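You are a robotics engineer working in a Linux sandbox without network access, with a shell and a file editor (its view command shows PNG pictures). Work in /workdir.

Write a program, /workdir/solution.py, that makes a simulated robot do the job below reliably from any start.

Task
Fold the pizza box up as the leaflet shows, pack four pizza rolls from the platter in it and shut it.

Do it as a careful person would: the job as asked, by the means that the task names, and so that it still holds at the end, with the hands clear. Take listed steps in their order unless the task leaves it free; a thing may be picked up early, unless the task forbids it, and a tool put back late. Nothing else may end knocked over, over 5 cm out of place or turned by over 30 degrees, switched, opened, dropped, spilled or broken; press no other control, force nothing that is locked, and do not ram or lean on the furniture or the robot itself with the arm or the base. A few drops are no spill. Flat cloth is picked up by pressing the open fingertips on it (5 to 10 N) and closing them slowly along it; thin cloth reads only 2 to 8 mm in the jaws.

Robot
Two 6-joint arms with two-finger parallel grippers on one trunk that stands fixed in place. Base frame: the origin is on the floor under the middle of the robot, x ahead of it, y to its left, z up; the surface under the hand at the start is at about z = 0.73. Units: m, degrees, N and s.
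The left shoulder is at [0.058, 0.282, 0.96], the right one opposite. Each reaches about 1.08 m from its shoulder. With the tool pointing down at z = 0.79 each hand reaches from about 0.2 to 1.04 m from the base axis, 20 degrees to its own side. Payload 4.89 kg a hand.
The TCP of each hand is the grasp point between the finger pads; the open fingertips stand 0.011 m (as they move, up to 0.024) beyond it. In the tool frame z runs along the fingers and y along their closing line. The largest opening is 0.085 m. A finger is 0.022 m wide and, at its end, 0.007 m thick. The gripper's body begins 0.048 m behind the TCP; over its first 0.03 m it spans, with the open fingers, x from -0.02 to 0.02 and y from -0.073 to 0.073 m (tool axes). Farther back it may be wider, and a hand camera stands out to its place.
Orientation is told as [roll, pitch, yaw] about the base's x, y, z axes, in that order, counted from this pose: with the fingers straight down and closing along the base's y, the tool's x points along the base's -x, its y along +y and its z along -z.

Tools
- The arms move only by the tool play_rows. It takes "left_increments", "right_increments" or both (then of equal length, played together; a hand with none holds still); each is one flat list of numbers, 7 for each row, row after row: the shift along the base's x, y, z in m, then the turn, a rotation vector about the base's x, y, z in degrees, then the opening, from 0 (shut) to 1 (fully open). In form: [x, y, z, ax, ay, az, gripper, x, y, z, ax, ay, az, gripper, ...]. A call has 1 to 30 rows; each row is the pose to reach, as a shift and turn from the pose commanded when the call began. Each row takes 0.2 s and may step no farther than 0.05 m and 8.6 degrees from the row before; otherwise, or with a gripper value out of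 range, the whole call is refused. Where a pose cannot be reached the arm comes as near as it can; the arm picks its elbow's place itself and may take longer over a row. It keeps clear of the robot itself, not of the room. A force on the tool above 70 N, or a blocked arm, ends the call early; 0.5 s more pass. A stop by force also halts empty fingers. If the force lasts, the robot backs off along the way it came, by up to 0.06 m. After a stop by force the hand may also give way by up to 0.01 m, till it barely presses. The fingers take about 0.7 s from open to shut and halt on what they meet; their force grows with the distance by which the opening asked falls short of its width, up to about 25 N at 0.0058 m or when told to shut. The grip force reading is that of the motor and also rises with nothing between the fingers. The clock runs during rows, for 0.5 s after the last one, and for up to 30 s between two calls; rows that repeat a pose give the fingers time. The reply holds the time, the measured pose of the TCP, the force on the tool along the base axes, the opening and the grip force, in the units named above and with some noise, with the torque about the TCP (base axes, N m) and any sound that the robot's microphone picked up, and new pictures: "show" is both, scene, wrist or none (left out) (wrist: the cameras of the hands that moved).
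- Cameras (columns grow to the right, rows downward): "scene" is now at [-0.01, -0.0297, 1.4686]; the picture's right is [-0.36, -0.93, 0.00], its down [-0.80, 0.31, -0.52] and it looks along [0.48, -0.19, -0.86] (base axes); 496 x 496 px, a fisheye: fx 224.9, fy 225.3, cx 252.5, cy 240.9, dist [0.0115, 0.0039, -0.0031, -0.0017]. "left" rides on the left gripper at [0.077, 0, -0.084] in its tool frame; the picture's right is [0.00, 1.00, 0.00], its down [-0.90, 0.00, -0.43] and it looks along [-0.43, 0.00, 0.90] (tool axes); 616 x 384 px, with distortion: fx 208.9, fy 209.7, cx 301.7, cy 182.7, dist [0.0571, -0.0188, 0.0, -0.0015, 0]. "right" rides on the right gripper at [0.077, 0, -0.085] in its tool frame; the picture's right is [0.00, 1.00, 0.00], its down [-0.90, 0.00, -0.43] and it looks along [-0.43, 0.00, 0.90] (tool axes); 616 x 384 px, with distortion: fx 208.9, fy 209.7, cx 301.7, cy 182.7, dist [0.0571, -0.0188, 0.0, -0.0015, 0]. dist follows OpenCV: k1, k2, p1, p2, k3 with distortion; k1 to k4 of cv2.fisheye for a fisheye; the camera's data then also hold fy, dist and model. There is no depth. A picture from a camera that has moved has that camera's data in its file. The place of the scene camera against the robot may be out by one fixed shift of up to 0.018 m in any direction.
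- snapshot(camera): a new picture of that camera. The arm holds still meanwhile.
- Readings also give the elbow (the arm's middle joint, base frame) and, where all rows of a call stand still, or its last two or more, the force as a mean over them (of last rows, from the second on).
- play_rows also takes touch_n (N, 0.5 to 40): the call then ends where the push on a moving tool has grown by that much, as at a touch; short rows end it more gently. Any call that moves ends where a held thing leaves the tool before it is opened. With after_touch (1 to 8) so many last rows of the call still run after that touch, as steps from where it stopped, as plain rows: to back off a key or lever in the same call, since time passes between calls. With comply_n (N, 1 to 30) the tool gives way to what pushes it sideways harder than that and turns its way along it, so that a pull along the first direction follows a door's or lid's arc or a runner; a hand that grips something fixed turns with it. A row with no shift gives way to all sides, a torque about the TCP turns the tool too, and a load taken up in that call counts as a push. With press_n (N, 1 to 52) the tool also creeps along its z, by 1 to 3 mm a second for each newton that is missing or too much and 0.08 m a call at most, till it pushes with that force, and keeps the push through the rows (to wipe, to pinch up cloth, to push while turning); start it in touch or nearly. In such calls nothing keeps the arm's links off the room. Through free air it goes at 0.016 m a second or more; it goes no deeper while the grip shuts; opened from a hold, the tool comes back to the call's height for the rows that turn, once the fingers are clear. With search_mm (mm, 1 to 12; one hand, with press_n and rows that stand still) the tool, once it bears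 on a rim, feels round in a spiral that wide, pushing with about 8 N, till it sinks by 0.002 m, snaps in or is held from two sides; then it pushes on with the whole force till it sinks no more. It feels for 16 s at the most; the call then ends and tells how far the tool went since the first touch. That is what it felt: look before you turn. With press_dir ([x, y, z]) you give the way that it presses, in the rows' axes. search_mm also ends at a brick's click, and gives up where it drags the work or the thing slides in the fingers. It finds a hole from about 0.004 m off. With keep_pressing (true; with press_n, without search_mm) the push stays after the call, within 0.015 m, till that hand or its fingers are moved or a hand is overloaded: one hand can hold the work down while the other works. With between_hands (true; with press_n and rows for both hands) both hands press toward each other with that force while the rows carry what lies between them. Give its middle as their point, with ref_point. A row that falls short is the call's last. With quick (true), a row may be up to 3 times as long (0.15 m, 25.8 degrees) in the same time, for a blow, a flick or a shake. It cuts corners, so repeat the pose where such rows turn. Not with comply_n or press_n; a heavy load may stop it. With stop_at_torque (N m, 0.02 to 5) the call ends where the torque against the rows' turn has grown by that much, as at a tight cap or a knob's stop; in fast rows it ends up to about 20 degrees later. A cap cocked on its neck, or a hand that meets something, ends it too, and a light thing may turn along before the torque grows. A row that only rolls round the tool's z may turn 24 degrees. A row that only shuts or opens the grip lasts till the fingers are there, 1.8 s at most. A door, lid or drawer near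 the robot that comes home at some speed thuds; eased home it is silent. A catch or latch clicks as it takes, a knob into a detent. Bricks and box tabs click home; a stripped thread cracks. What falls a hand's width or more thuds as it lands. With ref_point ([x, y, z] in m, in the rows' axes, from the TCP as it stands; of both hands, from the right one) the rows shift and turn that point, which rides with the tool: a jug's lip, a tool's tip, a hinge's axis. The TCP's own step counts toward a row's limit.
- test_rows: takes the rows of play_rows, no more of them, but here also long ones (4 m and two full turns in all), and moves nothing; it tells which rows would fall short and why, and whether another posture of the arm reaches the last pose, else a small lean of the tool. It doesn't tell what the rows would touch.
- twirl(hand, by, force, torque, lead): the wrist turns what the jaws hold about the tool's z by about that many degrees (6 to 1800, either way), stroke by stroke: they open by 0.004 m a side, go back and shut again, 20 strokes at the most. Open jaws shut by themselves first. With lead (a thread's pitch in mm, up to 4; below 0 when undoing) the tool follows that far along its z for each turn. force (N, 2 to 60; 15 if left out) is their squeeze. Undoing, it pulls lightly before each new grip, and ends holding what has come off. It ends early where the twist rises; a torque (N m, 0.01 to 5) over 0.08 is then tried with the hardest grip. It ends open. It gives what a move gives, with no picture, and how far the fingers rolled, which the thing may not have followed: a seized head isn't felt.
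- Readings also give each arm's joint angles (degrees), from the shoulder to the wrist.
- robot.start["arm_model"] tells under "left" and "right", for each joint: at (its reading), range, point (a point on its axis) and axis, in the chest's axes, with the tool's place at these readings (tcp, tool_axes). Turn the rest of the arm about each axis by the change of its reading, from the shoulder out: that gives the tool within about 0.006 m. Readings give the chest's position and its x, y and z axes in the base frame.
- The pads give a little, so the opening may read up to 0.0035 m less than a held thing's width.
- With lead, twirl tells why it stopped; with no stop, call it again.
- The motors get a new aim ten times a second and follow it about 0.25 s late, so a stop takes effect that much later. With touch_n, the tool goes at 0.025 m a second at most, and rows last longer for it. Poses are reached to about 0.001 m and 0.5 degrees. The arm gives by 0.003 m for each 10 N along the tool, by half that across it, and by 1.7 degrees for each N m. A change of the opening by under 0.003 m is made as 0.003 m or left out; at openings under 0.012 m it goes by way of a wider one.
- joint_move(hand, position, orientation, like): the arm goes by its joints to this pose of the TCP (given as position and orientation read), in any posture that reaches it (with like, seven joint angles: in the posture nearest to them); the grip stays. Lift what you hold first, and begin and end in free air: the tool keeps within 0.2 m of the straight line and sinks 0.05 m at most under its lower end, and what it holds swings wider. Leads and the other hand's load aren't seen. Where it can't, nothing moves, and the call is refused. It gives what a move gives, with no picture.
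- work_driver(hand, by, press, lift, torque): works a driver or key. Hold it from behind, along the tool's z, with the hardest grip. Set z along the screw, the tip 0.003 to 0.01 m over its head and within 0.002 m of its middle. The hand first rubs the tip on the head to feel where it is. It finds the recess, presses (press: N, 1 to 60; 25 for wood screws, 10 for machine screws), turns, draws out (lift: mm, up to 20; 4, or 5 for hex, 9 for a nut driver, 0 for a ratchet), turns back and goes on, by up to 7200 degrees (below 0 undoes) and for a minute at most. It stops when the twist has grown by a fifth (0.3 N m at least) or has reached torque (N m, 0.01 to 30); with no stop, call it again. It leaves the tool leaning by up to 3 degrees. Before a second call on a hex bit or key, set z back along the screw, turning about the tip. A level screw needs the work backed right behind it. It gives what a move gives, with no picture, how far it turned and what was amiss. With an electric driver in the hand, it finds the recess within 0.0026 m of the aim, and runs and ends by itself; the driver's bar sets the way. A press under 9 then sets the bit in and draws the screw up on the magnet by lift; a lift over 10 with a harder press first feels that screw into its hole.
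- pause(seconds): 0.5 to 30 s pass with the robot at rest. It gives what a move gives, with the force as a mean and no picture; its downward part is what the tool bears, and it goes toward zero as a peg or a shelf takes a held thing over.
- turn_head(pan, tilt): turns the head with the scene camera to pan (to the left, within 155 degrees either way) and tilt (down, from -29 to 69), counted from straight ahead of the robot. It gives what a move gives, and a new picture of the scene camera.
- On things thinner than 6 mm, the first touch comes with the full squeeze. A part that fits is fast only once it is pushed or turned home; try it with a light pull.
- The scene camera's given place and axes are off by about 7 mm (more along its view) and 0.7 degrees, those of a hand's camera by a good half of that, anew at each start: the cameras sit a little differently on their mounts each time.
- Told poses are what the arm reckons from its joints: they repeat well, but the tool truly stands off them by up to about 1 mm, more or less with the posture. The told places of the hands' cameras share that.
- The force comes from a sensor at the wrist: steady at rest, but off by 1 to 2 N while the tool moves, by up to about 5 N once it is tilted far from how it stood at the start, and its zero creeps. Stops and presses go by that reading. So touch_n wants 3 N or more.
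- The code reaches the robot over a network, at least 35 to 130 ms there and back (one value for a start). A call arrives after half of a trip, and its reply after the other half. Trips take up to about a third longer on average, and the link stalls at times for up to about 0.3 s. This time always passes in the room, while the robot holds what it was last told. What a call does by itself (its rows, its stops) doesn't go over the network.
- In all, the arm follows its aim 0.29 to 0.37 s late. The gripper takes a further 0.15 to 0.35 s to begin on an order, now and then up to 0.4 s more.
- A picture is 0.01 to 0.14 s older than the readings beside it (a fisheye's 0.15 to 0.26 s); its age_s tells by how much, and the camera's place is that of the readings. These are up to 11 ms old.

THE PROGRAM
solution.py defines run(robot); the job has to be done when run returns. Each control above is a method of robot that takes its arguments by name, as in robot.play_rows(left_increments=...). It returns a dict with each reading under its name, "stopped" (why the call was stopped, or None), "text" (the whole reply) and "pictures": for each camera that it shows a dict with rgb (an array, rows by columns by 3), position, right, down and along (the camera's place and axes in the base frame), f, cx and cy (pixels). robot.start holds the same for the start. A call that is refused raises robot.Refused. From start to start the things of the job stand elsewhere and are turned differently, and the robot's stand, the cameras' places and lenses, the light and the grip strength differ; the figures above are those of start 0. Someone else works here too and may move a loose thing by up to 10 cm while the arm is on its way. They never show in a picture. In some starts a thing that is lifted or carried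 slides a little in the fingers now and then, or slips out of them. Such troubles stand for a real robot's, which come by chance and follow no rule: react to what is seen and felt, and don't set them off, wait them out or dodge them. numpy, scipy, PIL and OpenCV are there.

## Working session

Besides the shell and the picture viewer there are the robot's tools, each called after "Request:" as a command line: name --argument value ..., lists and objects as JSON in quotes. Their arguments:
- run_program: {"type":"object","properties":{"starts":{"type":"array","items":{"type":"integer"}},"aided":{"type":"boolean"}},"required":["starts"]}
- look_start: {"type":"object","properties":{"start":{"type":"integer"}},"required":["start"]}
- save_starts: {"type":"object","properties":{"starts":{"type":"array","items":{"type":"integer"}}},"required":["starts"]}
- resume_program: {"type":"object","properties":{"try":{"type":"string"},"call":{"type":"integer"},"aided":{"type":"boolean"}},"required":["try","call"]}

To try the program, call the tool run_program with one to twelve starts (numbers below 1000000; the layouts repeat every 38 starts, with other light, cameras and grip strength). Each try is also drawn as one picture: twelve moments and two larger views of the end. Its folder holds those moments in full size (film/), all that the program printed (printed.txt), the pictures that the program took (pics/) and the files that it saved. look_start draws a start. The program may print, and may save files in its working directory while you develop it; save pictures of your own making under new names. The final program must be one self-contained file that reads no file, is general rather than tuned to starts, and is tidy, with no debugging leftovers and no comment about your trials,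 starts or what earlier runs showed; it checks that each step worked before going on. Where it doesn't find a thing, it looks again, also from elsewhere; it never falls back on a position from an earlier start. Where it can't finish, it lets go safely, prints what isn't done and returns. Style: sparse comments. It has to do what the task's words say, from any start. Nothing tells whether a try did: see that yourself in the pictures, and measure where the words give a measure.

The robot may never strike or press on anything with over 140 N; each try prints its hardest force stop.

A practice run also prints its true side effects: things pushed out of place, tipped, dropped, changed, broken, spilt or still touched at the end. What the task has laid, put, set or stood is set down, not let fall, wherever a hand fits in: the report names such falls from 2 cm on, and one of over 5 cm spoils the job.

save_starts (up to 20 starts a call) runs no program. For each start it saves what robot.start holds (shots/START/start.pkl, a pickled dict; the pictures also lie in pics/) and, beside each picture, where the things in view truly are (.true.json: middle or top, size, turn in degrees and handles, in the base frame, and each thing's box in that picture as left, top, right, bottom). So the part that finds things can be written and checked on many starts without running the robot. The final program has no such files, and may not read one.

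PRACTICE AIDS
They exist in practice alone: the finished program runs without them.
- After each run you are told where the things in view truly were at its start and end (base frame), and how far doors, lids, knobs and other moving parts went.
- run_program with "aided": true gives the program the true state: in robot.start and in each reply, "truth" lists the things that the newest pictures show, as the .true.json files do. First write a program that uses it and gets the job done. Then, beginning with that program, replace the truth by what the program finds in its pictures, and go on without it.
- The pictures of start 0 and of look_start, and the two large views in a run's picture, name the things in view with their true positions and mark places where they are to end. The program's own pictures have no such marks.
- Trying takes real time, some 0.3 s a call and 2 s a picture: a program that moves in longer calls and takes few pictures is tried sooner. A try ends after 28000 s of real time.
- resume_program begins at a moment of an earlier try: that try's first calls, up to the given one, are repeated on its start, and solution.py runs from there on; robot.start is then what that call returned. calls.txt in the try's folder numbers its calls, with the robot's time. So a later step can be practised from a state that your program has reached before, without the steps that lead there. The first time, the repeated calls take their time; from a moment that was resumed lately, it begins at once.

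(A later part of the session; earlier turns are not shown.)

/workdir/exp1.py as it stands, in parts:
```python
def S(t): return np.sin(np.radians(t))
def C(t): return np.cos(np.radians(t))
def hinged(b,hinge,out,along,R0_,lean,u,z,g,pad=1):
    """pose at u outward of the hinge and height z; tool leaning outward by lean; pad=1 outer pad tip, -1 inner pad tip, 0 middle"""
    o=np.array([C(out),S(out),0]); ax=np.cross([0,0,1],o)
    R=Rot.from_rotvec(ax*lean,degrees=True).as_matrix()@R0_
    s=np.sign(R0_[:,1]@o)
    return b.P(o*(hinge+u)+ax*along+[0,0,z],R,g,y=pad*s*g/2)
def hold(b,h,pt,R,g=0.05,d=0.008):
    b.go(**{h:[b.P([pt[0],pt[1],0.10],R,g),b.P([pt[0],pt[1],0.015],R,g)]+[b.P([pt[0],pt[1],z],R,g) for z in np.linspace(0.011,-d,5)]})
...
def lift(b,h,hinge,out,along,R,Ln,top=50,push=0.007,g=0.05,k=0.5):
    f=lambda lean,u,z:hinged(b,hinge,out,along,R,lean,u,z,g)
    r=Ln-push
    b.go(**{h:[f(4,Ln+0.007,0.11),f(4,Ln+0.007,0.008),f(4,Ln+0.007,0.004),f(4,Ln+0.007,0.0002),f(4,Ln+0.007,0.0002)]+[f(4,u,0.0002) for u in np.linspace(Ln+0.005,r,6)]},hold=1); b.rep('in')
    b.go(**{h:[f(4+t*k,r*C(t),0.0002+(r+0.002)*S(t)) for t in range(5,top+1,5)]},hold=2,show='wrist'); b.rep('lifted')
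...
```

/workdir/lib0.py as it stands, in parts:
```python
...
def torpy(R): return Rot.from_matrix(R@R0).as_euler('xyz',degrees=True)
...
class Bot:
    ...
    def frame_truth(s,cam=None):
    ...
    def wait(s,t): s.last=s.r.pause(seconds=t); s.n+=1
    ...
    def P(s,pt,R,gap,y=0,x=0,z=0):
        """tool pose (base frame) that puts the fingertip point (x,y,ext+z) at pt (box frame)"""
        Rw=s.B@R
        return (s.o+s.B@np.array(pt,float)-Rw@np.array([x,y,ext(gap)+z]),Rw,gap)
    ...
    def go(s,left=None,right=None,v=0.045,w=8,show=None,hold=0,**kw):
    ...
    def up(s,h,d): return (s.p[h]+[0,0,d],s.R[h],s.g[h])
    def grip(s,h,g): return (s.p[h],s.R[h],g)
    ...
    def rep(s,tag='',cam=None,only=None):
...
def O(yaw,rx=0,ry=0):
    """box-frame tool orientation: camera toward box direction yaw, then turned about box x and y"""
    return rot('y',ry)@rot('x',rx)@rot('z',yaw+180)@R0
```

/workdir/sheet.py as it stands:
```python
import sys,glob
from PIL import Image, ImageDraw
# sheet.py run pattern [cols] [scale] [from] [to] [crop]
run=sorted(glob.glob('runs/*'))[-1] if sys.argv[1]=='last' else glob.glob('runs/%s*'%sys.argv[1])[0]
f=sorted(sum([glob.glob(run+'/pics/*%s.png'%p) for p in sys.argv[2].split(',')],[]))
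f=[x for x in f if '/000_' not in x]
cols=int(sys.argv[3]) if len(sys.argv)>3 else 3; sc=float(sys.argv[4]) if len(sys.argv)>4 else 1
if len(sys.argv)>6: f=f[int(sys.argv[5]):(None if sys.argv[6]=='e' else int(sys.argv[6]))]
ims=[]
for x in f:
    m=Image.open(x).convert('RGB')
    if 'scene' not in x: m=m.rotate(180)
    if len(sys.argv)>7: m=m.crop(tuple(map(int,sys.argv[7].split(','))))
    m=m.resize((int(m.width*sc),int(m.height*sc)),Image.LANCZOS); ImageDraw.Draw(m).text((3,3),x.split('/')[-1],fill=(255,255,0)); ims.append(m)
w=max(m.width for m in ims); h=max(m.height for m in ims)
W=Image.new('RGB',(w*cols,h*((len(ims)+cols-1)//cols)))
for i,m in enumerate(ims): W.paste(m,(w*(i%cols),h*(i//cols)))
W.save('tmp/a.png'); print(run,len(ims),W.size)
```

Request:
resume_program --try "018_start25" --call 49 --aided true

```text
start 25: the program ran to its end; ended at 161 s after 9 calls; force stops 0; side effects: pizza box is still touched; picture: runs/019_start25/film.png
truly, at the start (base frame, m): pizza box middle [0.645, -0.137, 0.731], turned 144.0 degrees; pizza roll middle [0.817, 0.108, 0.745], turned 124.0 degrees; pizza box inside top [0.644, -0.138, 0.733], turned 144.0 degrees; pizza roll middle [0.866, 0.176, 0.745], turned 54.0 degrees; pizza roll middle [0.941, 0.122, 0.745], turned -166.0 degrees; pizza roll middle [0.892, 0.054, 0.745], turned -96.0 degrees; pizza box back wall middle [0.576, -0.231, 0.731], turned to -0.0 degrees (shut 90.0, open 0.0); pizza box left back ear middle [0.667, -0.297, 0.731], turned to 0.0 degrees (shut 90.0, open 0.0); pizza box lid middle [0.51, -0.322, 0.731], turned to 0.0 degrees (shut 90.0, open 0.0); pizza box left lid wing middle [0.59, -0.385, 0.731], turned to 0.0 degrees (shut 90.0, open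 0.0); pizza box left side middle [0.736, -0.203, 0.731], turned to 0.0 degrees (shut 90.0, open 0.0); pizza box right back ear middle [0.486, -0.165, 0.731], turned to 0.0 degrees (shut 90.0, open 0.0); pizza box right lid wing middle [0.426, -0.264, 0.731], turned to 0.0 degrees (shut 90.0, open 0.0); pizza box right side middle [0.555, -0.07, 0.731], turned to 0.0 degrees (shut 90.0, open 0.0); pizza box lid flap middle [0.446, -0.408, 0.731], turned to 0.0 degrees (shut 90.0, open 0.0); pizza box leaflet middle [0.91, -0.307, 0.863], turned -118.0 degrees
truly, at the end (base frame, m): pizza box middle [0.618, -0.116, 0.731], turned 145.0 degrees; pizza roll middle [0.817, 0.108, 0.745], turned 124.0 degrees; pizza box inside top [0.617, -0.117, 0.733], turned 145.0 degrees; pizza roll middle [0.866, 0.176, 0.745], turned 54.0 degrees; pizza roll middle [0.941, 0.122, 0.745], turned -166.0 degrees; pizza roll middle [0.892, 0.054, 0.745], turned -96.0 degrees; pizza box inner wall middle [0.687, -0.016, 0.801], turned to 4.4 degrees (shut 90.0, open 0.0); pizza box back wall middle [0.551, -0.212, 0.731], turned to 0.0 degrees (shut 90.0, open 0.0); pizza box left back ear middle [0.619, -0.226, 0.762], turned to 87.5 degrees (shut 90.0, open 0.0); pizza box right back ear middle [0.515, -0.154, 0.762], turned to 86.8 degrees (shut 90.0, open 0.0); pizza box wall top middle [0.689, -0.013, 0.773], turned to 45.7 degrees (shut 90.0, open 0.0); pizza box left side middle [0.693, -0.168, 0.757], turned to 78.2 degrees (shut 90.0, open 0.0); pizza box right side middle [0.543, -0.064, 0.757], turned to 79.1 degrees (shut 90.0, open 0.0); pizza box front wall middle [0.679, -0.026, 0.751], turned to 48.4 degrees (shut 90.0, open 0.0); pizza box right front ear middle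 [0.617, -0.006, 0.762], turned to 86.5 degrees (shut 90.0, open 0.0); pizza box left front ear middle [0.721, -0.077, 0.762], turned to 86.3 degrees (shut 90.0, open 0.0)
truly, parts that move: pizza box back wall turns from 90 (shut) to 0 (open) degrees: -0 at the start, -0 to -0 on the way, 0 at the end; pizza box left back ear turns from 90 (shut) to 0 (open) degrees: 0 at the start, 0 to 87.6 on the way, 87.5 at the end; pizza box lid turns from 90 (shut) to 0 (open) degrees: 0 at the start, 0 to 0 on the way, -0 at the end; pizza box left lid wing turns from 90 (shut) to 0 (open) degrees: 0 at the start, 0 to 0 on the way, 0 at the end; pizza box left side turns from 90 (shut) to 0 (open) degrees: 0 at the start, 0 to 78.2 on the way, 78.2 at the end; pizza box right back ear turns from 90 (shut) to 0 (open) degrees: 0 at the start, 0 to 86.8 on the way, 86.8 at the end; pizza box right lid wing turns from 90 (shut) to 0 (open) degrees: 0 at the start, 0 to 0 on the way, 0 at the end; pizza box right side turns from 90 (shut) to 0 (open) degrees: 0 at the start, 0 to 79.2 on the way, 79.1 at the end
#1 look t139 L(667.6 -43.8 753.2) F(2.8 2.8 2.4) g50.8 R(598.2 -144.6 736.4) F(-3.9 -1.5 34.4) g53.2 box(617 -116 731 yaw145 tilt0) IW=14 WT=145 RFE=94 LFE=94 LBE=88 RBE=87 LS=78 RS=79
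#3 back t144 L(0.3 -132.6 33.9) F(-0.0 0.4 -0.2) g50.4 R(-0.8 34.2 6.4) F(2.8 2.8 34.3) g53.2 box(0 0 1 yaw-0 tilt0) IW=6 WT=83 RFE=86 LFE=86 LS=78 RS=79
#4 pinched t148 L(-0.0 -143.8 33.4) F(-1.1 2.3 0.6) g2.8 R(-0.8 34.2 6.4) F(2.6 3.0 34.3) g53.2 box(-1 -0 1 yaw-0 tilt0) IW=6 WT=83 RFE=86 LFE=86 LS=78 RS=79
#5 45 t150 L(0.1 -119.7 68.8) F(0.3 -0.3 -3.8) g2.8 R(-0.9 34.0 6.4) F(3.2 3.2 35.2) g53.2 box(-1 -0 1 yaw-0 tilt0) IW=3 WT=56 FW=46 RFE=86 LFE=86 LS=78 RS=79
#6 90 t153 L(0.2 -83.3 83.5) F(-2.2 -2.6 -6.5) g2.8 R(-0.9 34.0 6.4) F(2.7 2.5 34.7) g53.2 box(-1 -0 2 yaw-0 tilt0) WT=16 FW=90 RFE=91 LFE=92 LS=78 RS=79
#8 rel t159 L(0.5 -108.8 78.9) F(0.2 1.3 0.3) g85.2 R(-0.9 34.0 6.4) F(2.6 2.3 34.1) g53.2 box(-1 -0 1 yaw-0 tilt0) IW=4 WT=46 FW=48 RFE=86 LFE=86 LS=78 RS=79
#9 up t161 L(0.1 -108.9 128.6) F(0.2 1.1 0.1) g85.2 R(-0.8 33.9 6.4) F(2.5 2.2 34.1) g53.2 box(-1 -0 1 yaw-0 tilt0) IW=4 WT=46 LS=78 RS=79 FW=48 RFE=86 LFE=86
```

```bash
cd /workdir && tail -2 runs/019_start25/calls.txt && cat lib0.py exp1.py > solution.py && cat >> solution.py <<'E'
def run(robot):
    b=Bot(robot); b.frame_truth('left')
    h=L; R=O(0)
    K=('FW','WT','IW','LFE','RFE','LS','RS')
    f=lambda lean,Y,z,g:hinged(b,0.0915,-90,0,R,lean,-Y,z,g,-1)
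    def arc(psi,rho=0.042):
        Y=0.002+rho*S(psi); z=0.053+rho*C(psi); lam=np.interp(psi,[50,90,120,150],[40,25,10,0])
        return f(lam,Y,z,(Y+0.0025)/C(lam))
    b.go(left=[f(40,-0.05,0.15,0.046),f(40,-0.05,0.085,0.046)],v=0.03)
    b.go(left=[f(40,-0.01,0.09,0.046),arc(50)],v=0.012,hold=1,show='wrist'); b.rep('50',only=K)
    for p0,p1 in ((50,90),(90,120),(120,150)):
        b.go(left=[arc(p) for p in np.linspace(p0,p1,6)[1:]],v=0.012,hold=2,show='wrist'); b.rep(str(p1),only=K)
    for g in (0.018,0.012,0.0):
        b.go(left=hinged(b,0.0915,-90,0,R,0,-(max(g,0.0098)/2-0.002),0.016,g,0),hold=5,show='wrist'); b.rep('g%g'%g,only=K); print(b.last['left_finger_force'])
    b.go(left=b.grip(h,0.05),hold=5,show='wrist'); b.rep('open',only=K)
    b.go(left=b.up(h,0.08),hold=1,show='wrist'); b.rep('up',only=K)
E
```

```text
57 158.8 s play_rows
58 160.8 s play_rows
```

Request:
resume_program --try "019_start25" --call 58 --aided true

```text
start 25: the program ran to its end; ended at 184 s after 11 calls; force stops 0; side effects: pizza box is still touched; picture: runs/020_start25/film.png
truly, at the start (base frame, m): pizza box middle [0.645, -0.137, 0.731], turned 144.0 degrees; pizza roll middle [0.817, 0.108, 0.745], turned 124.0 degrees; pizza box inside top [0.644, -0.138, 0.733], turned 144.0 degrees; pizza roll middle [0.866, 0.176, 0.745], turned 54.0 degrees; pizza roll middle [0.941, 0.122, 0.745], turned -166.0 degrees; pizza roll middle [0.892, 0.054, 0.745], turned -96.0 degrees; pizza box back wall middle [0.576, -0.231, 0.731], turned to -0.0 degrees (shut 90.0, open 0.0); pizza box left back ear middle [0.667, -0.297, 0.731], turned to 0.0 degrees (shut 90.0, open 0.0); pizza box lid middle [0.51, -0.322, 0.731], turned to 0.0 degrees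 (shut 90.0, open 0.0); pizza box left lid wing middle [0.59, -0.385, 0.731], turned to 0.0 degrees (shut 90.0, open 0.0); pizza box left side middle [0.736, -0.203, 0.731], turned to 0.0 degrees (shut 90.0, open 0.0); pizza box right back ear middle [0.486, -0.165, 0.731], turned to 0.0 degrees (shut 90.0, open 0.0); pizza box right lid wing middle [0.426, -0.264, 0.731], turned to 0.0 degrees (shut 90.0, open 0.0); pizza box right side middle [0.555, -0.07, 0.731], turned to 0.0 degrees (shut 90.0, open 0.0); pizza box lid flap middle [0.446, -0.408, 0.731], turned to 0.0 degrees (shut 90.0, open 0.0); pizza box leaflet middle [0.91, -0.307, 0.863], turned -118.0 degrees
truly, at the end (base frame, m): pizza box middle [0.618, -0.116, 0.731], turned 145.0 degrees; pizza roll middle [0.817, 0.108, 0.745], turned 124.0 degrees; pizza box inside top [0.617, -0.117, 0.733], turned 145.0 degrees; pizza roll middle [0.866, 0.176, 0.745], turned 54.0 degrees; pizza roll middle [0.941, 0.122, 0.745], turned -166.0 degrees; pizza roll middle [0.892, 0.054, 0.745], turned -96.0 degrees; pizza box wall top middle [0.668, -0.043, 0.783], turned to 80.5 degrees (shut 90.0, open 0.0); pizza box left back ear middle [0.616, -0.222, 0.758], turned to 87.5 degrees (shut 90.0, open 0.0); pizza box right back ear middle [0.519, -0.156, 0.758], turned to 86.8 degrees (shut 90.0, open 0.0); pizza box back wall middle [0.551, -0.212, 0.731], turned to 0.0 degrees (shut 90.0, open 0.0); pizza box inner wall middle [0.666, -0.046, 0.758], turned to 98.6 degrees (shut 90.0, open 0.0); pizza box front wall middle [0.67, -0.04, 0.757], turned to 89.5 degrees (shut 90.0, open 0.0); pizza box left side middle [0.69, -0.165, 0.757], turned to 88.7 degrees (shut 90.0, open 0.0); pizza box right side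 middle [0.546, -0.066, 0.757], turned to 88.7 degrees (shut 90.0, open 0.0); pizza box lid middle [0.488, -0.304, 0.731], turned to -0.0 degrees (shut 90.0, open 0.0); pizza box left lid wing middle [0.57, -0.365, 0.732], turned to 0.0 degrees (shut 90.0, open 0.0)
truly, parts that move: pizza box back wall turns from 90 (shut) to 0 (open) degrees: -0 at the start, -0 to -0 on the way, 0 at the end; pizza box left back ear turns from 90 (shut) to 0 (open) degrees: 0 at the start, 0 to 87.5 on the way, 87.5 at the end; pizza box lid turns from 90 (shut) to 0 (open) degrees: 0 at the start, 0 to 0 on the way, -0 at the end; pizza box left lid wing turns from 90 (shut) to 0 (open) degrees: 0 at the start, 0 to 0 on the way, 0 at the end; pizza box left side turns from 90 (shut) to 0 (open) degrees: 0 at the start, 0 to 89 on the way, 88.7 at the end; pizza box right back ear turns from 90 (shut) to 0 (open) degrees: 0 at the start, 0 to 86.8 on the way, 86.8 at the end; pizza box right lid wing turns from 90 (shut) to 0 (open) degrees: 0 at the start, 0 to 0 on the way, 0 at the end; pizza box right side turns from 90 (shut) to 0 (open) degrees: 0 at the start, 0 to 89 on the way, 88.7 at the end
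#1 look t161 L(679.5 -26.5 858.6) F(-0.8 -0.8 0.1) g85.2 R(598.5 -144.3 736.4) F(-3.3 -0.4 34.1) g53.2 box(618 -116 731 yaw145 tilt0) IW=4 LBE=88 RBE=87 WT=46 LS=78 RS=79 FW=48 RFE=86 LFE=86
#3 50 t166 L(0.4 -75.7 65.5) F(0.1 -2.6 3.2) g47.2 R(-0.3 34.3 6.4) F(2.7 2.5 34.0) g53.2 box(-0 0 1 yaw-0 tilt0) WT=57 IW=6 FW=88 RFE=99 LFE=101 LS=78 RS=79
#4 90 t169 L(-0.4 -74.0 51.6) F(4.2 -8.2 16.6) g56.0 R(-0.3 34.4 6.4) F(2.2 3.0 33.6) g53.2 box(-0 0 1 yaw-0 tilt0) WT=59 IW=20 FW=93 LFE=110 RFE=110 LS=82 RS=82
#5 120 t171 L(-0.7 -69.9 46.1) F(8.3 6.2 34.7) g46.0 R(-0.1 34.4 6.5) F(2.1 2.1 32.2) g52.8 box(-0 0 1 yaw-0 tilt0) WT=31 IW=71 FW=92 LFE=105 RFE=105 LS=84 RS=84
#6 150 t174 L(-0.3 -80.5 17.5) F(-1.5 -1.5 3.1) g24.4 R(-0.4 34.3 6.4) F(2.6 3.0 34.2) g53.2 box(-0 0 1 yaw-0 tilt0) IW=71 WT=86 FW=90 RFE=91 LFE=91 LS=89 RS=89
#7 g0.018 t176 L(0.1 -83.3 16.5) F(-0.1 3.0 1.9) g20.4 R(-0.4 34.3 6.4) F(2.7 2.8 34.2) g53.2 box(-0 0 1 yaw-0 tilt0) IW=77 WT=87 FW=89 RFE=90 LFE=90 LS=89 RS=89
8.8
#8 g0.012 t178 L(0.2 -85.0 16.5) F(-0.8 6.3 2.3) g16.8 R(-0.5 34.1 6.4) F(3.0 2.5 34.0) g53.2 box(-0 0 1 yaw-0 tilt0) IW=90 WT=78 FW=89 RFE=90 LFE=90 LS=88 RS=88
16.5
#9 g0 t180 L(-0.1 -88.6 17.0) F(-0.9 -0.8 3.6) g9.2 R(-0.5 34.1 6.4) F(2.7 2.1 33.7) g53.2 box(-0 0 1 yaw-0 tilt0) IW=108 WT=73 FW=90 RFE=90 LFE=90 LS=88 RS=88
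36.9
   heard: click, click
#10 open t183 L(0.2 -88.4 20.4) F(-0.1 0.4 0.1) g49.6 R(-0.5 34.0 6.4) F(2.7 2.0 34.0) g53.2 box(-0 0 1 yaw-0 tilt0) IW=99 WT=80 FW=90 RFE=90 LFE=90 LS=89 RS=89
#11 up t184 L(0.2 -88.2 99.1) F(-0.1 0.5 -0.3) g49.6 R(-0.5 34.0 6.4) F(2.6 1.7 34.0) g53.2 box(-0 0 1 yaw-0 tilt0) WT=80 IW=99 FW=90 LS=89 RS=89 RFE=90 LFE=90
```

```bash
cd /workdir
cp solution.py tmp/exp020.py; python3 sheet.py 020 left 3 0.8 && tail -1 runs/020_start25/calls.txt
```

```text
runs/020_start25 11 (1476, 1228)
69 184.3 s play_rows
```

View /workdir/tmp/a.png

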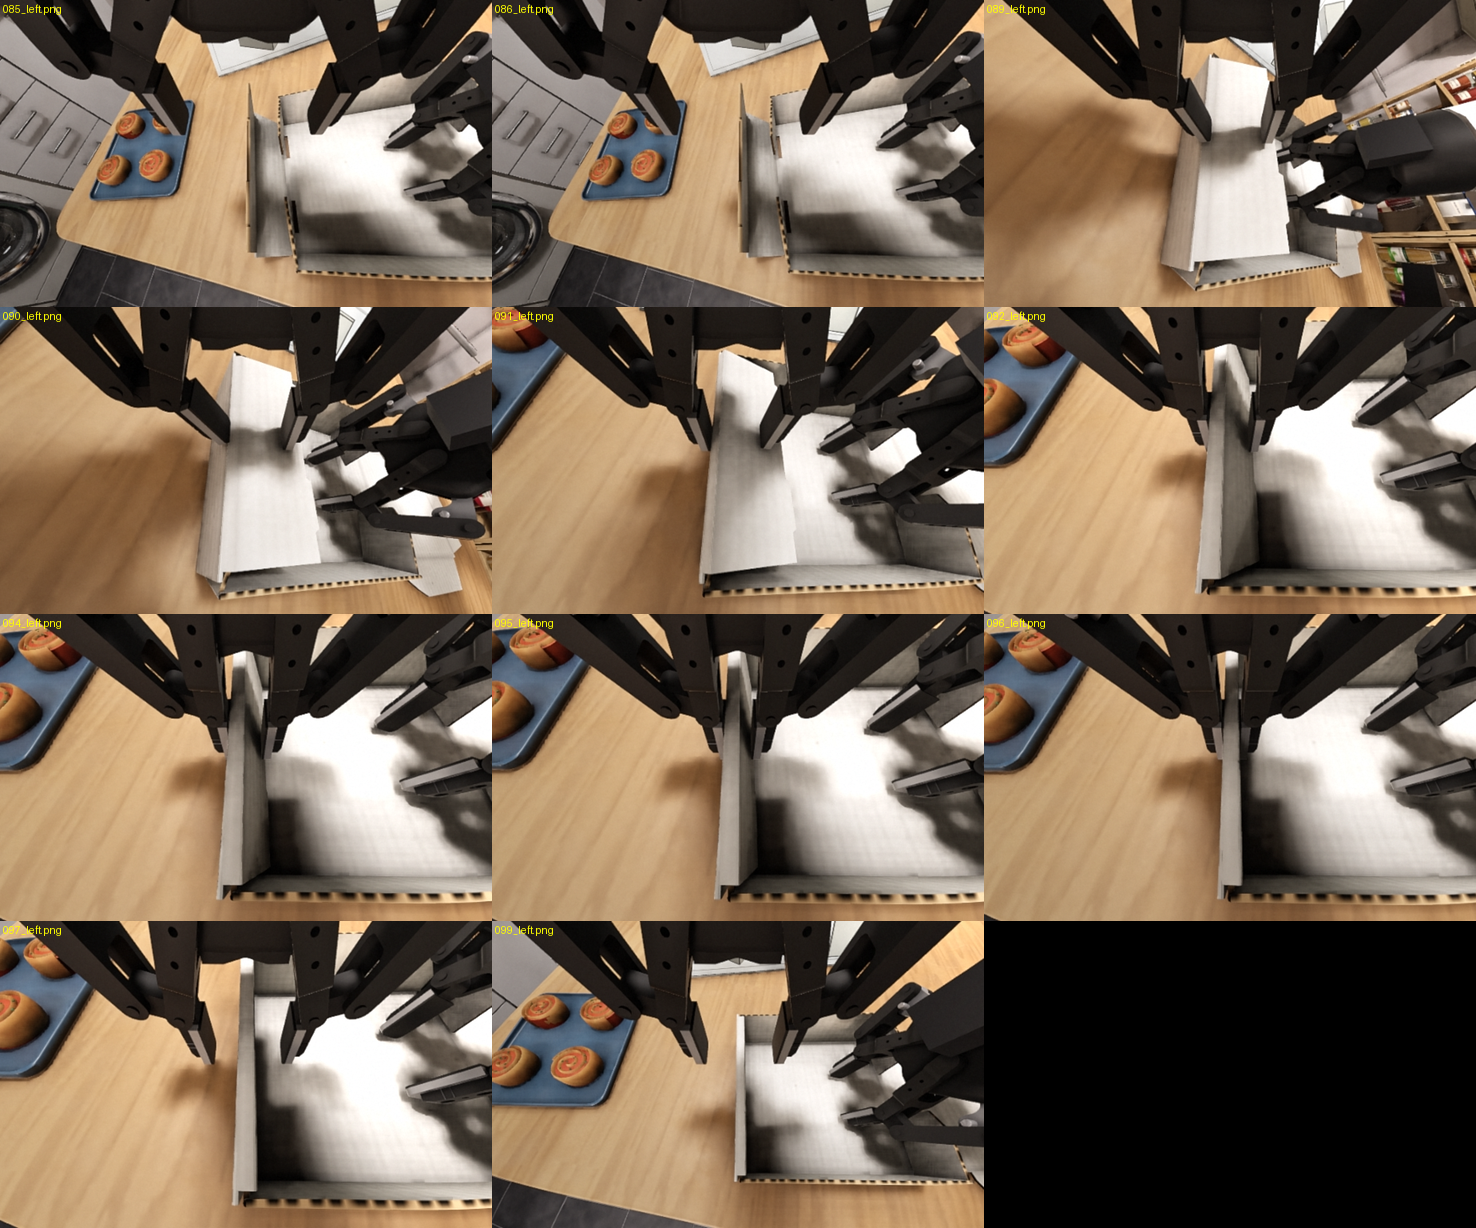

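```bash
cd /workdir && cat >> exp1.py <<'E'
def fold(b,h,H,out,al,R,Ln,T,K=None,wait=3):
    lift(b,h,H,out,al,R,Ln)
    f=lambda lean,u,z:hinged(b,H,out,al,R,lean,u,z,0.05)
    on=lambda t,lean,rho=Ln-0.012:f(lean,rho*C(t)+0.0015*S(t),0.0015+rho*S(t)-0.0015*C(t))
    b.go(**{h:[f(29,Ln+0.009,0.03),f(30,Ln+0.005,0.005)]+[on(t,max(5,min(35,90-t))) for t in np.linspace(20,T,14)]},v=0.015,hold=2,show='wrist'); b.rep('over',only=K)
    if wait: b.wait(wait)
    b.go(**{h:[on(t,5) for t in np.linspace(T,T*0.55,5)]+[f(5,0.035,0.035),f(5,0.035,0.11)]},v=0.03,show='wrist'); b.rep('rest',only=K)
E
cat lib0.py exp1.py > solution.py && cat >> solution.py <<'E'
def run(robot):
    b=Bot(robot); b.frame_truth('left')
    K=('BW','LID','LW','RW','FL')
    b.go(right=[b.up(Rr,0.12)])
    b.go(right=b.P([0,0.30,0.13],O(90),0.05),left=b.P([0,0.0,0.13],O(-90,rx=20),0.05))
    hold(b,L,[0,0.17],O(-90,rx=20))
    fold(b,Rr,0.082,180,-0.25,O(90),0.042,105,K,1)
    fold(b,Rr,0.082,0,0.25,O(90),0.042,105,K,1)
    b.go(right=b.P([0,0.32,0.12],O(0),0.05))
    fold(b,Rr,0.3155,90,0,O(0),0.0425,170,K)
E
```

```text
(no output)
```

Request:
resume_program --try "020_start25" --call 69 --aided true

```text
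start 25: the program ran to its end; ended at 251 s after 21 calls; force stops 0; side effects: pizza box lid is still touched; picture: runs/021_start25/film.png
truly, at the start (base frame, m): pizza box middle [0.645, -0.137, 0.731], turned 144.0 degrees; pizza roll middle [0.817, 0.108, 0.745], turned 124.0 degrees; pizza box inside top [0.644, -0.138, 0.733], turned 144.0 degrees; pizza roll middle [0.866, 0.176, 0.745], turned 54.0 degrees; pizza roll middle [0.941, 0.122, 0.745], turned -166.0 degrees; pizza roll middle [0.892, 0.054, 0.745], turned -96.0 degrees; pizza box back wall middle [0.576, -0.231, 0.731], turned to -0.0 degrees (shut 90.0, open 0.0); pizza box left back ear middle [0.667, -0.297, 0.731], turned to 0.0 degrees (shut 90.0, open 0.0); pizza box lid middle [0.51, -0.322, 0.731], turned to 0.0 degrees (shut 90.0, open 0.0); pizza box left lid wing middle [0.59, -0.385, 0.731], turned to 0.0 degrees (shut 90.0, open 0.0); pizza box left side middle [0.736, -0.203, 0.731], turned to 0.0 degrees (shut 90.0, open 0.0); pizza box right back ear middle [0.486, -0.165, 0.731], turned to 0.0 degrees (shut 90.0, open 0.0); pizza box right lid wing middle [0.426, -0.264, 0.731], turned to 0.0 degrees (shut 90.0, open 0.0); pizza box right side middle [0.555, -0.07, 0.731], turned to 0.0 degrees (shut 90.0, open 0.0); pizza box lid flap middle [0.446, -0.408, 0.731], turned to 0.0 degrees (shut 90.0, open 0.0); pizza box leaflet middle [0.91, -0.307, 0.863], turned -118.0 degrees
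truly, at the end (base frame, m): pizza box middle [0.631, -0.108, 0.732], turned 146.0 degrees; pizza roll middle [0.817, 0.108, 0.745], turned 124.0 degrees; pizza box inside top [0.63, -0.109, 0.733], turned 146.0 degrees; pizza roll middle [0.866, 0.176, 0.745], turned 54.0 degrees; pizza roll middle [0.941, 0.122, 0.745], turned -166.0 degrees; pizza roll middle [0.892, 0.054, 0.745], turned -96.0 degrees; pizza box lid middle [0.503, -0.298, 0.731], turned to 0.0 degrees (shut 90.0, open 0.0); pizza box back wall middle [0.565, -0.205, 0.731], turned to -0.0 degrees (shut 90.0, open 0.0); pizza box right back ear middle [0.532, -0.15, 0.758], turned to 86.8 degrees (shut 90.0, open 0.0); pizza box left back ear middle [0.63, -0.215, 0.758], turned to 87.5 degrees (shut 90.0, open 0.0); pizza box right lid wing middle [0.417, -0.245, 0.732], turned to 0.2 degrees (shut 90.0, open 0.0); pizza box left lid wing middle [0.586, -0.358, 0.732], turned to 0.9 degrees (shut 90.0, open 0.0); pizza box lid flap middle [0.443, -0.388, 0.732], turned to 0.1 degrees (shut 90.0, open 0.0); pizza box right side middle [0.558, -0.059, 0.757], turned to 88.7 degrees (shut 90.0, open 0.0); pizza box left side middle [0.703, -0.156, 0.757], turned to 88.7 degrees (shut 90.0, open 0.0); pizza box inner wall middle [0.678, -0.037, 0.758], turned to 98.5 degrees (shut 90.0, open 0.0)
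truly, parts that move: pizza box back wall turns from 90 (shut) to 0 (open) degrees: -0 at the start, -0 to -0 on the way, -0 at the end; pizza box left back ear turns from 90 (shut) to 0 (open) degrees: 0 at the start, 0 to 87.5 on the way, 87.5 at the end; pizza box lid turns from 90 (shut) to 0 (open) degrees: 0 at the start, 0 to 5 on the way, 0 at the end; pizza box left lid wing turns from 90 (shut) to 0 (open) degrees: 0 at the start, 0 to 1.1 on the way, 0.9 at the end; pizza box left side turns from 90 (shut) to 0 (open) degrees: 0 at the start, 0 to 89 on the way, 88.7 at the end; pizza box right back ear turns from 90 (shut) to 0 (open) degrees: 0 at the start, 0 to 86.8 on the way, 86.8 at the end; pizza box right lid wing turns from 90 (shut) to 0 (open) degrees: 0 at the start, 0 to 0.2 on the way, 0.2 at the end; pizza box right side turns from 90 (shut) to 0 (open) degrees: 0 at the start, 0 to 89 on the way, 88.7 at the end
#1 look t184 L(667.7 -42.9 829.0) F(-0.2 -0.5 -0.3) g49.6 R(599.0 -144.1 736.3) F(-3.1 0.1 34.0) g53.2 box(618 -116 731 yaw145 tilt0) WT=80 LBE=88 RBE=87 IW=99 FW=90 LS=89 RS=89 RFE=90 LFE=90
#5 in t199 L(-0.6 169.6 6.6) F(4.5 -1.0 27.4) g52.0 R(-99.9 250.3 1.3) F(-14.9 1.3 27.1) g52.8
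#7 lifted t203 L(-0.4 169.7 7.1) F(0.6 -0.7 2.9) g49.6 R(-82.2 249.8 40.4) F(0.8 -1.0 0.0) g49.2 box(1 -1 2 yaw-1 tilt0) LBE=88 RBE=87 LS=89 RS=89 IW=99
#8 over t208 L(-0.5 169.8 7.2) F(0.6 -0.4 2.7) g49.6 R(-50.5 249.9 32.4) F(0.2 0.2 0.2) g49.2 box(1 -1 1 yaw-1 tilt0)
#10 rest t212 L(-0.4 169.9 7.2) F(0.4 -0.7 2.4) g49.6 R(-91.9 250.0 112.1) F(0.8 -0.2 -0.3) g49.2 box(1 -1 2 yaw-1 tilt0)
#11 in t217 L(-1.1 169.5 7.3) F(-2.1 -1.1 2.5) g50.0 R(94.0 250.1 2.3) F(5.4 1.5 4.2) g50.0
#12 lifted t220 L(-0.8 169.6 7.2) F(-1.4 -1.2 3.2) g50.0 R(82.8 249.5 40.4) F(-0.1 0.9 -0.4) g49.2 box(-2 -3 2 yaw2 tilt0) RBE=87 LBE=88 RS=89 LS=89 IW=99
#13 over t225 L(-0.7 169.7 7.2) F(-1.2 -0.9 3.4) g50.0 R(50.6 250.0 33.0) F(0.3 -0.1 0.2) g49.2 box(-2 -3 1 yaw2 tilt0)
#15 rest t229 L(-0.6 169.7 7.2) F(-1.2 -1.6 3.4) g50.0 R(92.6 250.2 111.9) F(-0.1 0.2 0.3) g49.2 box(-2 -3 1 yaw2 tilt0)
#17 in t236 L(-0.8 169.0 7.3) F(-0.9 -2.4 3.2) g50.0 R(0.4 327.7 2.2) F(1.2 6.0 4.2) g50.0
#18 lifted t239 L(-1.6 167.4 9.5) F(-1.3 -5.7 6.8) g50.0 R(0.7 318.8 40.9) F(2.0 8.1 0.0) g50.0 box(-6 -14 1 yaw1 tilt0) FL=13 LID=5 RBE=87 LBE=88 RS=89 LS=89 IW=99
#19 over t244 L(-0.3 169.6 7.0) F(0.1 -1.4 3.6) g49.6 R(0.5 261.1 10.0) F(0.2 0.2 0.6) g49.2 box(-6 -14 1 yaw1 tilt0)
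#21 rest t251 L(-0.3 169.5 7.1) F(-0.4 -1.6 3.4) g50.0 R(0.8 325.9 111.8) F(0.3 -0.2 -0.1) g49.2 box(-6 -14 2 yaw1 tilt0)
```

```bash
cd /workdir && sed -n 70,78p runs/021_start25/calls.txt; cat lib0.py exp1.py > solution.py && cat >> solution.py <<'E'
def run(robot):
    b=Bot(robot); b.frame_truth('right')
    hold(b,L,[0,0.17],O(-90,rx=20)); b.rep('held')
    h=Rr; Ln=0.042
    f=lambda lean,u,z:hinged(b,0.082,180,-0.25,O(90),lean,u,z,0.05)
    b.go(right=[f(4,Ln+0.007,0.11),f(4,Ln+0.007,0.008),f(4,Ln+0.007,0.004)],hold=2); b.rep('4')
    for z in (0.002,0.001,0.0002):
        b.go(right=f(4,Ln+0.007,z),hold=2); b.rep(str(z)); print(b.last['right_orientation'],torpy(b.R[h]))
    for u in (0.003,0,-0.002,-0.004,-0.007):
        b.go(right=f(4,Ln+u,z),hold=2); b.rep(str(u)); print(b.last['right_orientation'],b.last['right_wrist_torque'])
    b.rep('x',cam='right')
E
```

```text
70 184.4 s snapshot
71 187.3 s play_rows
72 191.3 s play_rows
73 194.3 s play_rows
74 199.1 s play_rows
75 200.7 s play_rows
76 203.3 s play_rows
77 208.2 s play_rows
78 209.9 s pause
```

Request:
resume_program --try "021_start25" --call 72 --aided true

```text
start 25: the program ran to its end; ended at 208 s after 12 calls; force stops 0; side effects: pizza box lid is still touched; pizza box left dust is still touched; picture: runs/022_start25/film.png
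truly, at the start (base frame, m): pizza box middle [0.645, -0.137, 0.731], turned 144.0 degrees; pizza roll middle [0.817, 0.108, 0.745], turned 124.0 degrees; pizza box inside top [0.644, -0.138, 0.733], turned 144.0 degrees; pizza roll middle [0.866, 0.176, 0.745], turned 54.0 degrees; pizza roll middle [0.941, 0.122, 0.745], turned -166.0 degrees; pizza roll middle [0.892, 0.054, 0.745], turned -96.0 degrees; pizza box back wall middle [0.576, -0.231, 0.731], turned to -0.0 degrees (shut 90.0, open 0.0); pizza box left back ear middle [0.667, -0.297, 0.731], turned to 0.0 degrees (shut 90.0, open 0.0); pizza box lid middle [0.51, -0.322, 0.731], turned to 0.0 degrees (shut 90.0, open 0.0); pizza box left lid wing middle [0.59, -0.385, 0.731], turned to 0.0 degrees (shut 90.0, open 0.0); pizza box left side middle [0.736, -0.203, 0.731], turned to 0.0 degrees (shut 90.0, open 0.0); pizza box right back ear middle [0.486, -0.165, 0.731], turned to 0.0 degrees (shut 90.0, open 0.0); pizza box right lid wing middle [0.426, -0.264, 0.731], turned to 0.0 degrees (shut 90.0, open 0.0); pizza box right side middle [0.555, -0.07, 0.731], turned to 0.0 degrees (shut 90.0, open 0.0); pizza box lid flap middle [0.446, -0.408, 0.731], turned to 0.0 degrees (shut 90.0, open 0.0); pizza box leaflet middle [0.91, -0.307, 0.863], turned -118.0 degrees
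truly, at the end (base frame, m): pizza box middle [0.618, -0.116, 0.732], turned 145.0 degrees; pizza roll middle [0.817, 0.108, 0.745], turned 124.0 degrees; pizza box inside top [0.617, -0.118, 0.733], turned 145.0 degrees; pizza roll middle [0.941, 0.122, 0.745], turned -166.0 degrees; pizza roll middle [0.892, 0.054, 0.745], turned -96.0 degrees; pizza box left lid wing middle [0.569, -0.365, 0.732], turned to 2.2 degrees (shut 90.0, open 0.0); pizza box back wall middle [0.551, -0.212, 0.731], turned to -0.0 degrees (shut 90.0, open 0.0); pizza box lid middle [0.487, -0.304, 0.731], turned to 0.0 degrees (shut 90.0, open 0.0); pizza box left back ear middle [0.615, -0.223, 0.758], turned to 87.5 degrees (shut 90.0, open 0.0); pizza box right back ear middle [0.519, -0.156, 0.758], turned to 86.8 degrees (shut 90.0, open 0.0); pizza box right lid wing middle [0.401, -0.249, 0.732], turned to 0.1 degrees (shut 90.0, open 0.0); pizza box lid flap middle [0.426, -0.392, 0.731], turned to 0.0 degrees (shut 90.0, open 0.0); pizza box left side middle [0.69, -0.166, 0.757], turned to 88.7 degrees (shut 90.0, open 0.0); pizza box right side middle [0.547, -0.066, 0.757], turned to 88.7 degrees (shut 90.0, open 0.0); pizza box inner wall middle [0.667, -0.047, 0.758], turned to 98.6 degrees (shut 90.0, open 0.0); pizza box wall top middle [0.669, -0.044, 0.783], turned to 80.5 degrees (shut 90.0, open 0.0)
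truly, parts that move: pizza box back wall turns from 90 (shut) to 0 (open) degrees: -0 at the start, -0 to -0 on the way, -0 at the end; pizza box left back ear turns from 90 (shut) to 0 (open) degrees: 0 at the start, 0 to 87.5 on the way, 87.5 at the end; pizza box lid turns from 90 (shut) to 0 (open) degrees: 0 at the start, 0 to 0 on the way, 0 at the end; pizza box left lid wing turns from 90 (shut) to 0 (open) degrees: 0 at the start, 0 to 2.2 on the way, 2.2 at the end; pizza box left side turns from 90 (shut) to 0 (open) degrees: 0 at the start, 0 to 88.7 on the way, 88.7 at the end; pizza box right back ear turns from 90 (shut) to 0 (open) degrees: 0 at the start, 0 to 86.8 on the way, 86.8 at the end; pizza box right lid wing turns from 90 (shut) to 0 (open) degrees: 0 at the start, 0 to 0.1 on the way, 0.1 at the end; pizza box right side turns from 90 (shut) to 0 (open) degrees: 0 at the start, 0 to 88.7 on the way, 88.7 at the end
#1 look t191 L(618.0 -115.5 860.1) F(0.6 0.0 -0.3) g49.6 R(445.1 -362.3 846.8) F(-0.7 0.3 0.4) g50.4 box(618 -116 731 yaw145 tilt0) WT=80 IW=99 FW=90 RS=89 LS=89 RFE=90 LBE=88 RBE=87
#2 held t194 L(-0.7 170.1 6.5) F(5.8 -1.1 28.0) g52.0 R(3.2 301.1 117.1) F(0.4 0.4 -0.1) g50.4
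#3 4 t197 L(-0.8 170.1 6.6) F(5.7 -1.4 28.2) g52.4 R(-105.9 249.7 6.1) F(0.6 -0.0 0.5) g50.4
#4 0.002 t198 L(-0.8 170.1 6.6) F(5.8 -1.1 27.9) g52.4 R(-105.7 250.7 4.8) F(0.2 0.1 0.3) g50.4
[4.2, 0.0, 55.3] [ 4.      0.     55.4575]
#5 0.001 t200 L(-0.8 170.1 6.6) F(5.6 -1.2 27.4) g52.4 R(-105.9 250.2 3.6) F(0.3 0.1 0.2) g50.4
[4.1, 0.0, 55.3] [ 4.      0.     55.4575]
#6 0.0002 t201 L(-0.8 170.1 6.6) F(5.7 -1.1 27.6) g52.4 R(-105.8 249.8 2.6) F(0.3 0.1 0.7) g50.4
[4.2, 0.0, 55.3] [ 4.      0.     55.4575]
#7 0.003 t202 L(-0.8 170.1 6.6) F(5.6 -1.1 28.1) g52.4 R(-101.7 250.3 2.7) F(0.6 0.0 1.0) g50.4
[4.1, 0.0, 55.3] [-0.03, -0.09, 0.02]
#8 0 t204 L(-0.8 170.1 6.6) F(5.6 -1.2 28.0) g52.4 R(-99.3 250.1 2.9) F(-1.7 -0.6 0.7) g50.4
[4.1, 0.0, 55.3] [-0.06, -0.04, 0.03]
#9 -0.002 t205 L(-0.8 170.1 6.6) F(6.0 -1.3 28.1) g52.4 R(-98.8 250.1 2.8) F(-6.5 0.3 -0.1) g51.2
[3.8, 0.0, 55.3] [-0.05, -0.19, 0.03]
#10 -0.004 t206 L(-0.9 170.2 6.6) F(5.9 -1.2 28.4) g52.4 R(-98.3 250.4 3.7) F(-9.3 -0.6 0.4) g51.6
[3.6, 0.0, 55.3] [-0.1, -0.19, 0.02]
#11 -0.007 t208 L(-0.6 170.4 6.6) F(6.7 -1.1 28.5) g52.4 R(-97.4 250.8 4.1) F(-13.3 1.5 -0.1) g52.0
[3.3, 0.0, 55.2] [-0.18, -0.25, -0.04]
#12 x t208 L(-0.6 170.4 6.6) F(6.7 -1.1 28.5) g52.4 R(-97.4 250.8 4.1) F(-13.3 1.5 -0.1) g52.0 box(-0 0 2 yaw-0 tilt0) LW=2 LBE=88 RBE=87 LS=89 RS=89 IW=99
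```

```bash
cd /workdir; cat lib0.py exp1.py > solution.py && cat >> solution.py <<'E'
def run(robot):
    b=Bot(robot); b.frame_truth('right')
    K=('BW','LID','LW','RW','FL')
    hold(b,L,[0,0.17],O(-90,rx=20))
    fold(b,Rr,0.082,180,-0.25,O(90),0.042,105,K,1)
    fold(b,Rr,0.082,0,0.25,O(90),0.042,105,K,1)
    b.go(right=b.P([0,0.32,0.12],O(0),0.05))
    fold(b,Rr,0.3155,90,0,O(0),0.0425,170,K)
    b.go(left=[b.up(L,0.1),b.P([0,-0.05,0.14],O(-90),0.05)]); b.rep('end',cam='scene')
E
```

```text
(no output)
```

Request:
resume_program --try "021_start25" --call 72 --aided true

```text
start 25: the program ran to its end; ended at 254 s after 21 calls; force stops 0; side effects: none; picture: runs/023_start25/film.png
truly, at the start (base frame, m): pizza box middle [0.645, -0.137, 0.731], turned 144.0 degrees; pizza roll middle [0.817, 0.108, 0.745], turned 124.0 degrees; pizza box inside top [0.644, -0.138, 0.733], turned 144.0 degrees; pizza roll middle [0.866, 0.176, 0.745], turned 54.0 degrees; pizza roll middle [0.941, 0.122, 0.745], turned -166.0 degrees; pizza roll middle [0.892, 0.054, 0.745], turned -96.0 degrees; pizza box back wall middle [0.576, -0.231, 0.731], turned to -0.0 degrees (shut 90.0, open 0.0); pizza box left back ear middle [0.667, -0.297, 0.731], turned to 0.0 degrees (shut 90.0, open 0.0); pizza box lid middle [0.51, -0.322, 0.731], turned to 0.0 degrees (shut 90.0, open 0.0); pizza box left lid wing middle [0.59, -0.385, 0.731], turned to 0.0 degrees (shut 90.0, open 0.0); pizza box left side middle [0.736, -0.203, 0.731], turned to 0.0 degrees (shut 90.0, open 0.0); pizza box right back ear middle [0.486, -0.165, 0.731], turned to 0.0 degrees (shut 90.0, open 0.0); pizza box right lid wing middle [0.426, -0.264, 0.731], turned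 to 0.0 degrees (shut 90.0, open 0.0); pizza box right side middle [0.555, -0.07, 0.731], turned to 0.0 degrees (shut 90.0, open 0.0); pizza box lid flap middle [0.446, -0.408, 0.731], turned to 0.0 degrees (shut 90.0, open 0.0); pizza box leaflet middle [0.91, -0.307, 0.863], turned -118.0 degrees
truly, at the end (base frame, m): pizza box middle [0.62, -0.115, 0.732], turned 146.0 degrees; pizza roll middle [0.817, 0.108, 0.745], turned 124.0 degrees; pizza box inside top [0.619, -0.116, 0.733], turned 146.0 degrees; pizza roll middle [0.866, 0.176, 0.745], turned 54.0 degrees; pizza roll middle [0.941, 0.122, 0.745], turned -166.0 degrees; pizza roll middle [0.892, 0.054, 0.745], turned -96.0 degrees; pizza box lid flap middle [0.444, -0.374, 0.752], turned to 96.4 degrees (shut 90.0, open 0.0); pizza box wall top middle [0.67, -0.042, 0.783], turned to 80.5 degrees (shut 90.0, open 0.0); pizza box inner wall middle [0.667, -0.045, 0.758], turned to 98.5 degrees (shut 90.0, open 0.0); pizza box front wall middle [0.671, -0.039, 0.757], turned to 89.5 degrees (shut 90.0, open 0.0); pizza box right front ear middle [0.622, -0.009, 0.758], turned to 89.7 degrees (shut 90.0, open 0.0); pizza box left front ear middle [0.717, -0.074, 0.758], turned to 89.7 degrees (shut 90.0, open 0.0); pizza box lid middle [0.491, -0.304, 0.731], turned to 0.0 degrees (shut 90.0, open 0.0); pizza box right side middle [0.548, -0.066, 0.757], turned to 88.7 degrees (shut 90.0, open 0.0); pizza box left side middle [0.692, -0.164, 0.757], turned to 88.7 degrees (shut 90.0, open 0.0); pizza box left lid wing middle [0.567, -0.36, 0.747], turned to 51.7 degrees (shut 90.0, open 0.0)
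truly, parts that move: pizza box back wall turns from 90 (shut) to 0 (open) degrees: -0 at the start, -0 to -0 on the way, -0 at the end; pizza box left back ear turns from 90 (shut) to 0 (open) degrees: 0 at the start, 0 to 87.5 on the way, 87.5 at the end; pizza box lid turns from 90 (shut) to 0 (open) degrees: 0 at the start, 0 to 0.1 on the way, 0 at the end; pizza box left lid wing turns from 90 (shut) to 0 (open) degrees: 0 at the start, 0 to 96.3 on the way, 51.7 at the end; pizza box left side turns from 90 (shut) to 0 (open) degrees: 0 at the start, 0 to 88.7 on the way, 88.7 at the end; pizza box right back ear turns from 90 (shut) to 0 (open) degrees: 0 at the start, 0 to 86.8 on the way, 86.8 at the end; pizza box right lid wing turns from 90 (shut) to 0 (open) degrees: 0 at the start, 0 to 3 on the way, 3 at the end; pizza box right side turns from 90 (shut) to 0 (open) degrees: 0 at the start, 0 to 88.7 on the way, 88.7 at the end
#1 look t191 L(618.0 -115.5 860.1) F(0.6 0.0 -0.3) g49.6 R(445.1 -362.3 846.8) F(-0.7 0.3 0.4) g50.4 box(618 -116 731 yaw145 tilt0) WT=80 IW=99 FW=90 RS=89 LS=89 RFE=90 LBE=88 RBE=87
#3 in t198 L(-0.7 170.4 6.6) F(5.1 0.9 28.0) g52.0 R(-97.4 250.9 3.8) F(-12.9 0.4 0.4) g52.0
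#4 lifted t202 L(-0.5 170.3 6.6) F(5.7 0.3 27.7) g52.0 R(-87.2 250.6 43.7) F(-9.2 1.1 3.2) g51.6 box(-0 0 2 yaw-0 tilt0) LW=44 LBE=88 RBE=87 LS=89 RS=89 IW=99
#5 over t206 L(-0.5 170.3 6.6) F(5.2 0.3 27.4) g52.0 R(-52.6 249.6 35.4) F(-4.3 -0.6 3.8) g50.8 box(-0 0 2 yaw-0 tilt0) LW=96
#7 rest t211 L(-0.5 170.2 6.6) F(4.9 0.2 27.5) g52.0 R(-91.9 250.0 112.7) F(0.7 0.2 0.1) g50.4 box(-0 0 2 yaw-0 tilt0) LW=52
#8 in t215 L(-2.1 170.1 6.5) F(0.1 -0.5 27.1) g51.6 R(96.0 251.1 2.5) F(10.7 2.6 1.5) g51.6
#9 lifted t218 L(-2.9 169.7 6.5) F(0.0 0.6 26.9) g51.6 R(83.3 250.0 41.4) F(-0.5 0.7 -0.3) g50.4 box(-1 -0 2 yaw1 tilt0) RW=3 RBE=87 LBE=88 LW=52 RS=89 LS=89 IW=99
#10 over t223 L(-2.8 169.8 6.5) F(0.5 0.6 27.1) g51.6 R(51.0 250.2 33.8) F(0.5 -0.0 0.6) g50.4 box(-1 -0 2 yaw1 tilt0) RW=3 LW=52
#12 rest t228 L(-2.8 169.8 6.5) F(0.3 0.3 26.9) g51.6 R(91.6 249.7 112.2) F(0.5 -0.0 0.1) g50.4 box(-1 -0 2 yaw1 tilt0) LW=52 RW=3
#14 in t235 L(-3.0 168.5 6.5) F(0.5 -2.9 26.5) g52.0 R(-0.2 330.2 2.6) F(0.6 14.5 0.5) g52.0
#15 lifted t238 L(-2.9 168.2 6.4) F(0.8 -3.5 26.5) g52.0 R(-0.3 320.4 43.5) F(5.5 12.1 7.9) g52.0 box(-2 -2 2 yaw1 tilt0) FL=44 RBE=87 LBE=88 LW=52 RW=3 RS=89 LS=89 IW=99
#16 over t244 L(-3.0 168.2 6.4) F(0.8 -2.9 26.8) g52.0 R(-0.6 260.3 11.8) F(-0.4 -0.3 3.5) g50.4 box(-2 -2 2 yaw1 tilt0) FL=167 LW=52 RW=3
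#18 rest t250 L(-3.0 168.2 6.4) F(0.6 -3.3 26.8) g52.0 R(-0.6 325.1 112.2) F(0.1 -0.2 0.1) g50.4 box(-2 -2 2 yaw1 tilt0) FL=96 LW=52 RW=3
#21 end t254 L(-0.4 -49.8 139.9) F(0.2 0.8 -0.1) g49.6 R(-0.6 325.1 112.0) F(0.1 -0.3 0.1) g50.4 box(-1 -2 2 yaw1 tilt0) FL=96 WT=80 IW=98 FW=90 RFE=90 RS=89 LS=89 LW=52 RW=3
```

```bash
cd /workdir && tail -1 runs/023_start25/calls.txt; cat lib0.py exp1.py > solution.py && cat >> solution.py <<'E'
def run(robot):
    b=Bot(robot); b.frame_truth('scene')
    K=('BW','LID','LW','RW','FL')
    b.go(right=b.P([0.1,0.25,0.12],O(90),0.05),left=b.P([0,0.1,0.13],O(-90,rx=20),0.05))
    hold(b,L,[0,0.18],O(-90,rx=20),d=0.014)
    fold(b,Rr,0.082,0,0.24,O(90),0.042,105,K,1)
    b.go(left=[b.up(L,0.1),b.P([0,-0.05,0.14],O(-90,rx=20),0.05)]); b.frame_truth('scene')
    hold(b,L,[0,-0.03],O(-90,rx=20),d=0.004)
    # pinch flap, raise
    def q(psi,lean,g):
        c=np.array([0,0.0915+0.224*C(psi),0.0015+0.224*S(psi)])
        ph=90+lean
        return b.P(c+0.022*np.array([0,C(ph),S(ph)]),O(0,rx=lean),g)
    b.go(right=[b.P([0,0.313,0.12],O(0,rx=6),0.04),q(0,6,0.04)]+[q(0,6,0)]*5,show='wrist'); b.rep('pinched',only=K)
    b.go(right=[q(p,6+p*0.5,0) for p in range(5,61,5)],hold=2,show='wrist'); b.rep('60',only=K)
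    b.go(right=[q(p,36,0) for p in range(55,34,-5)]+[q(35,36,0.05)]*4,hold=2,show='wrist'); b.rep('rel',only=K)
    b.go(right=b.up(Rr,0.06),left=b.up(L,0.1),hold=2,show='wrist'); b.rep('rel',only=K)
E
```

```text
93 254.2 s snapshot
```

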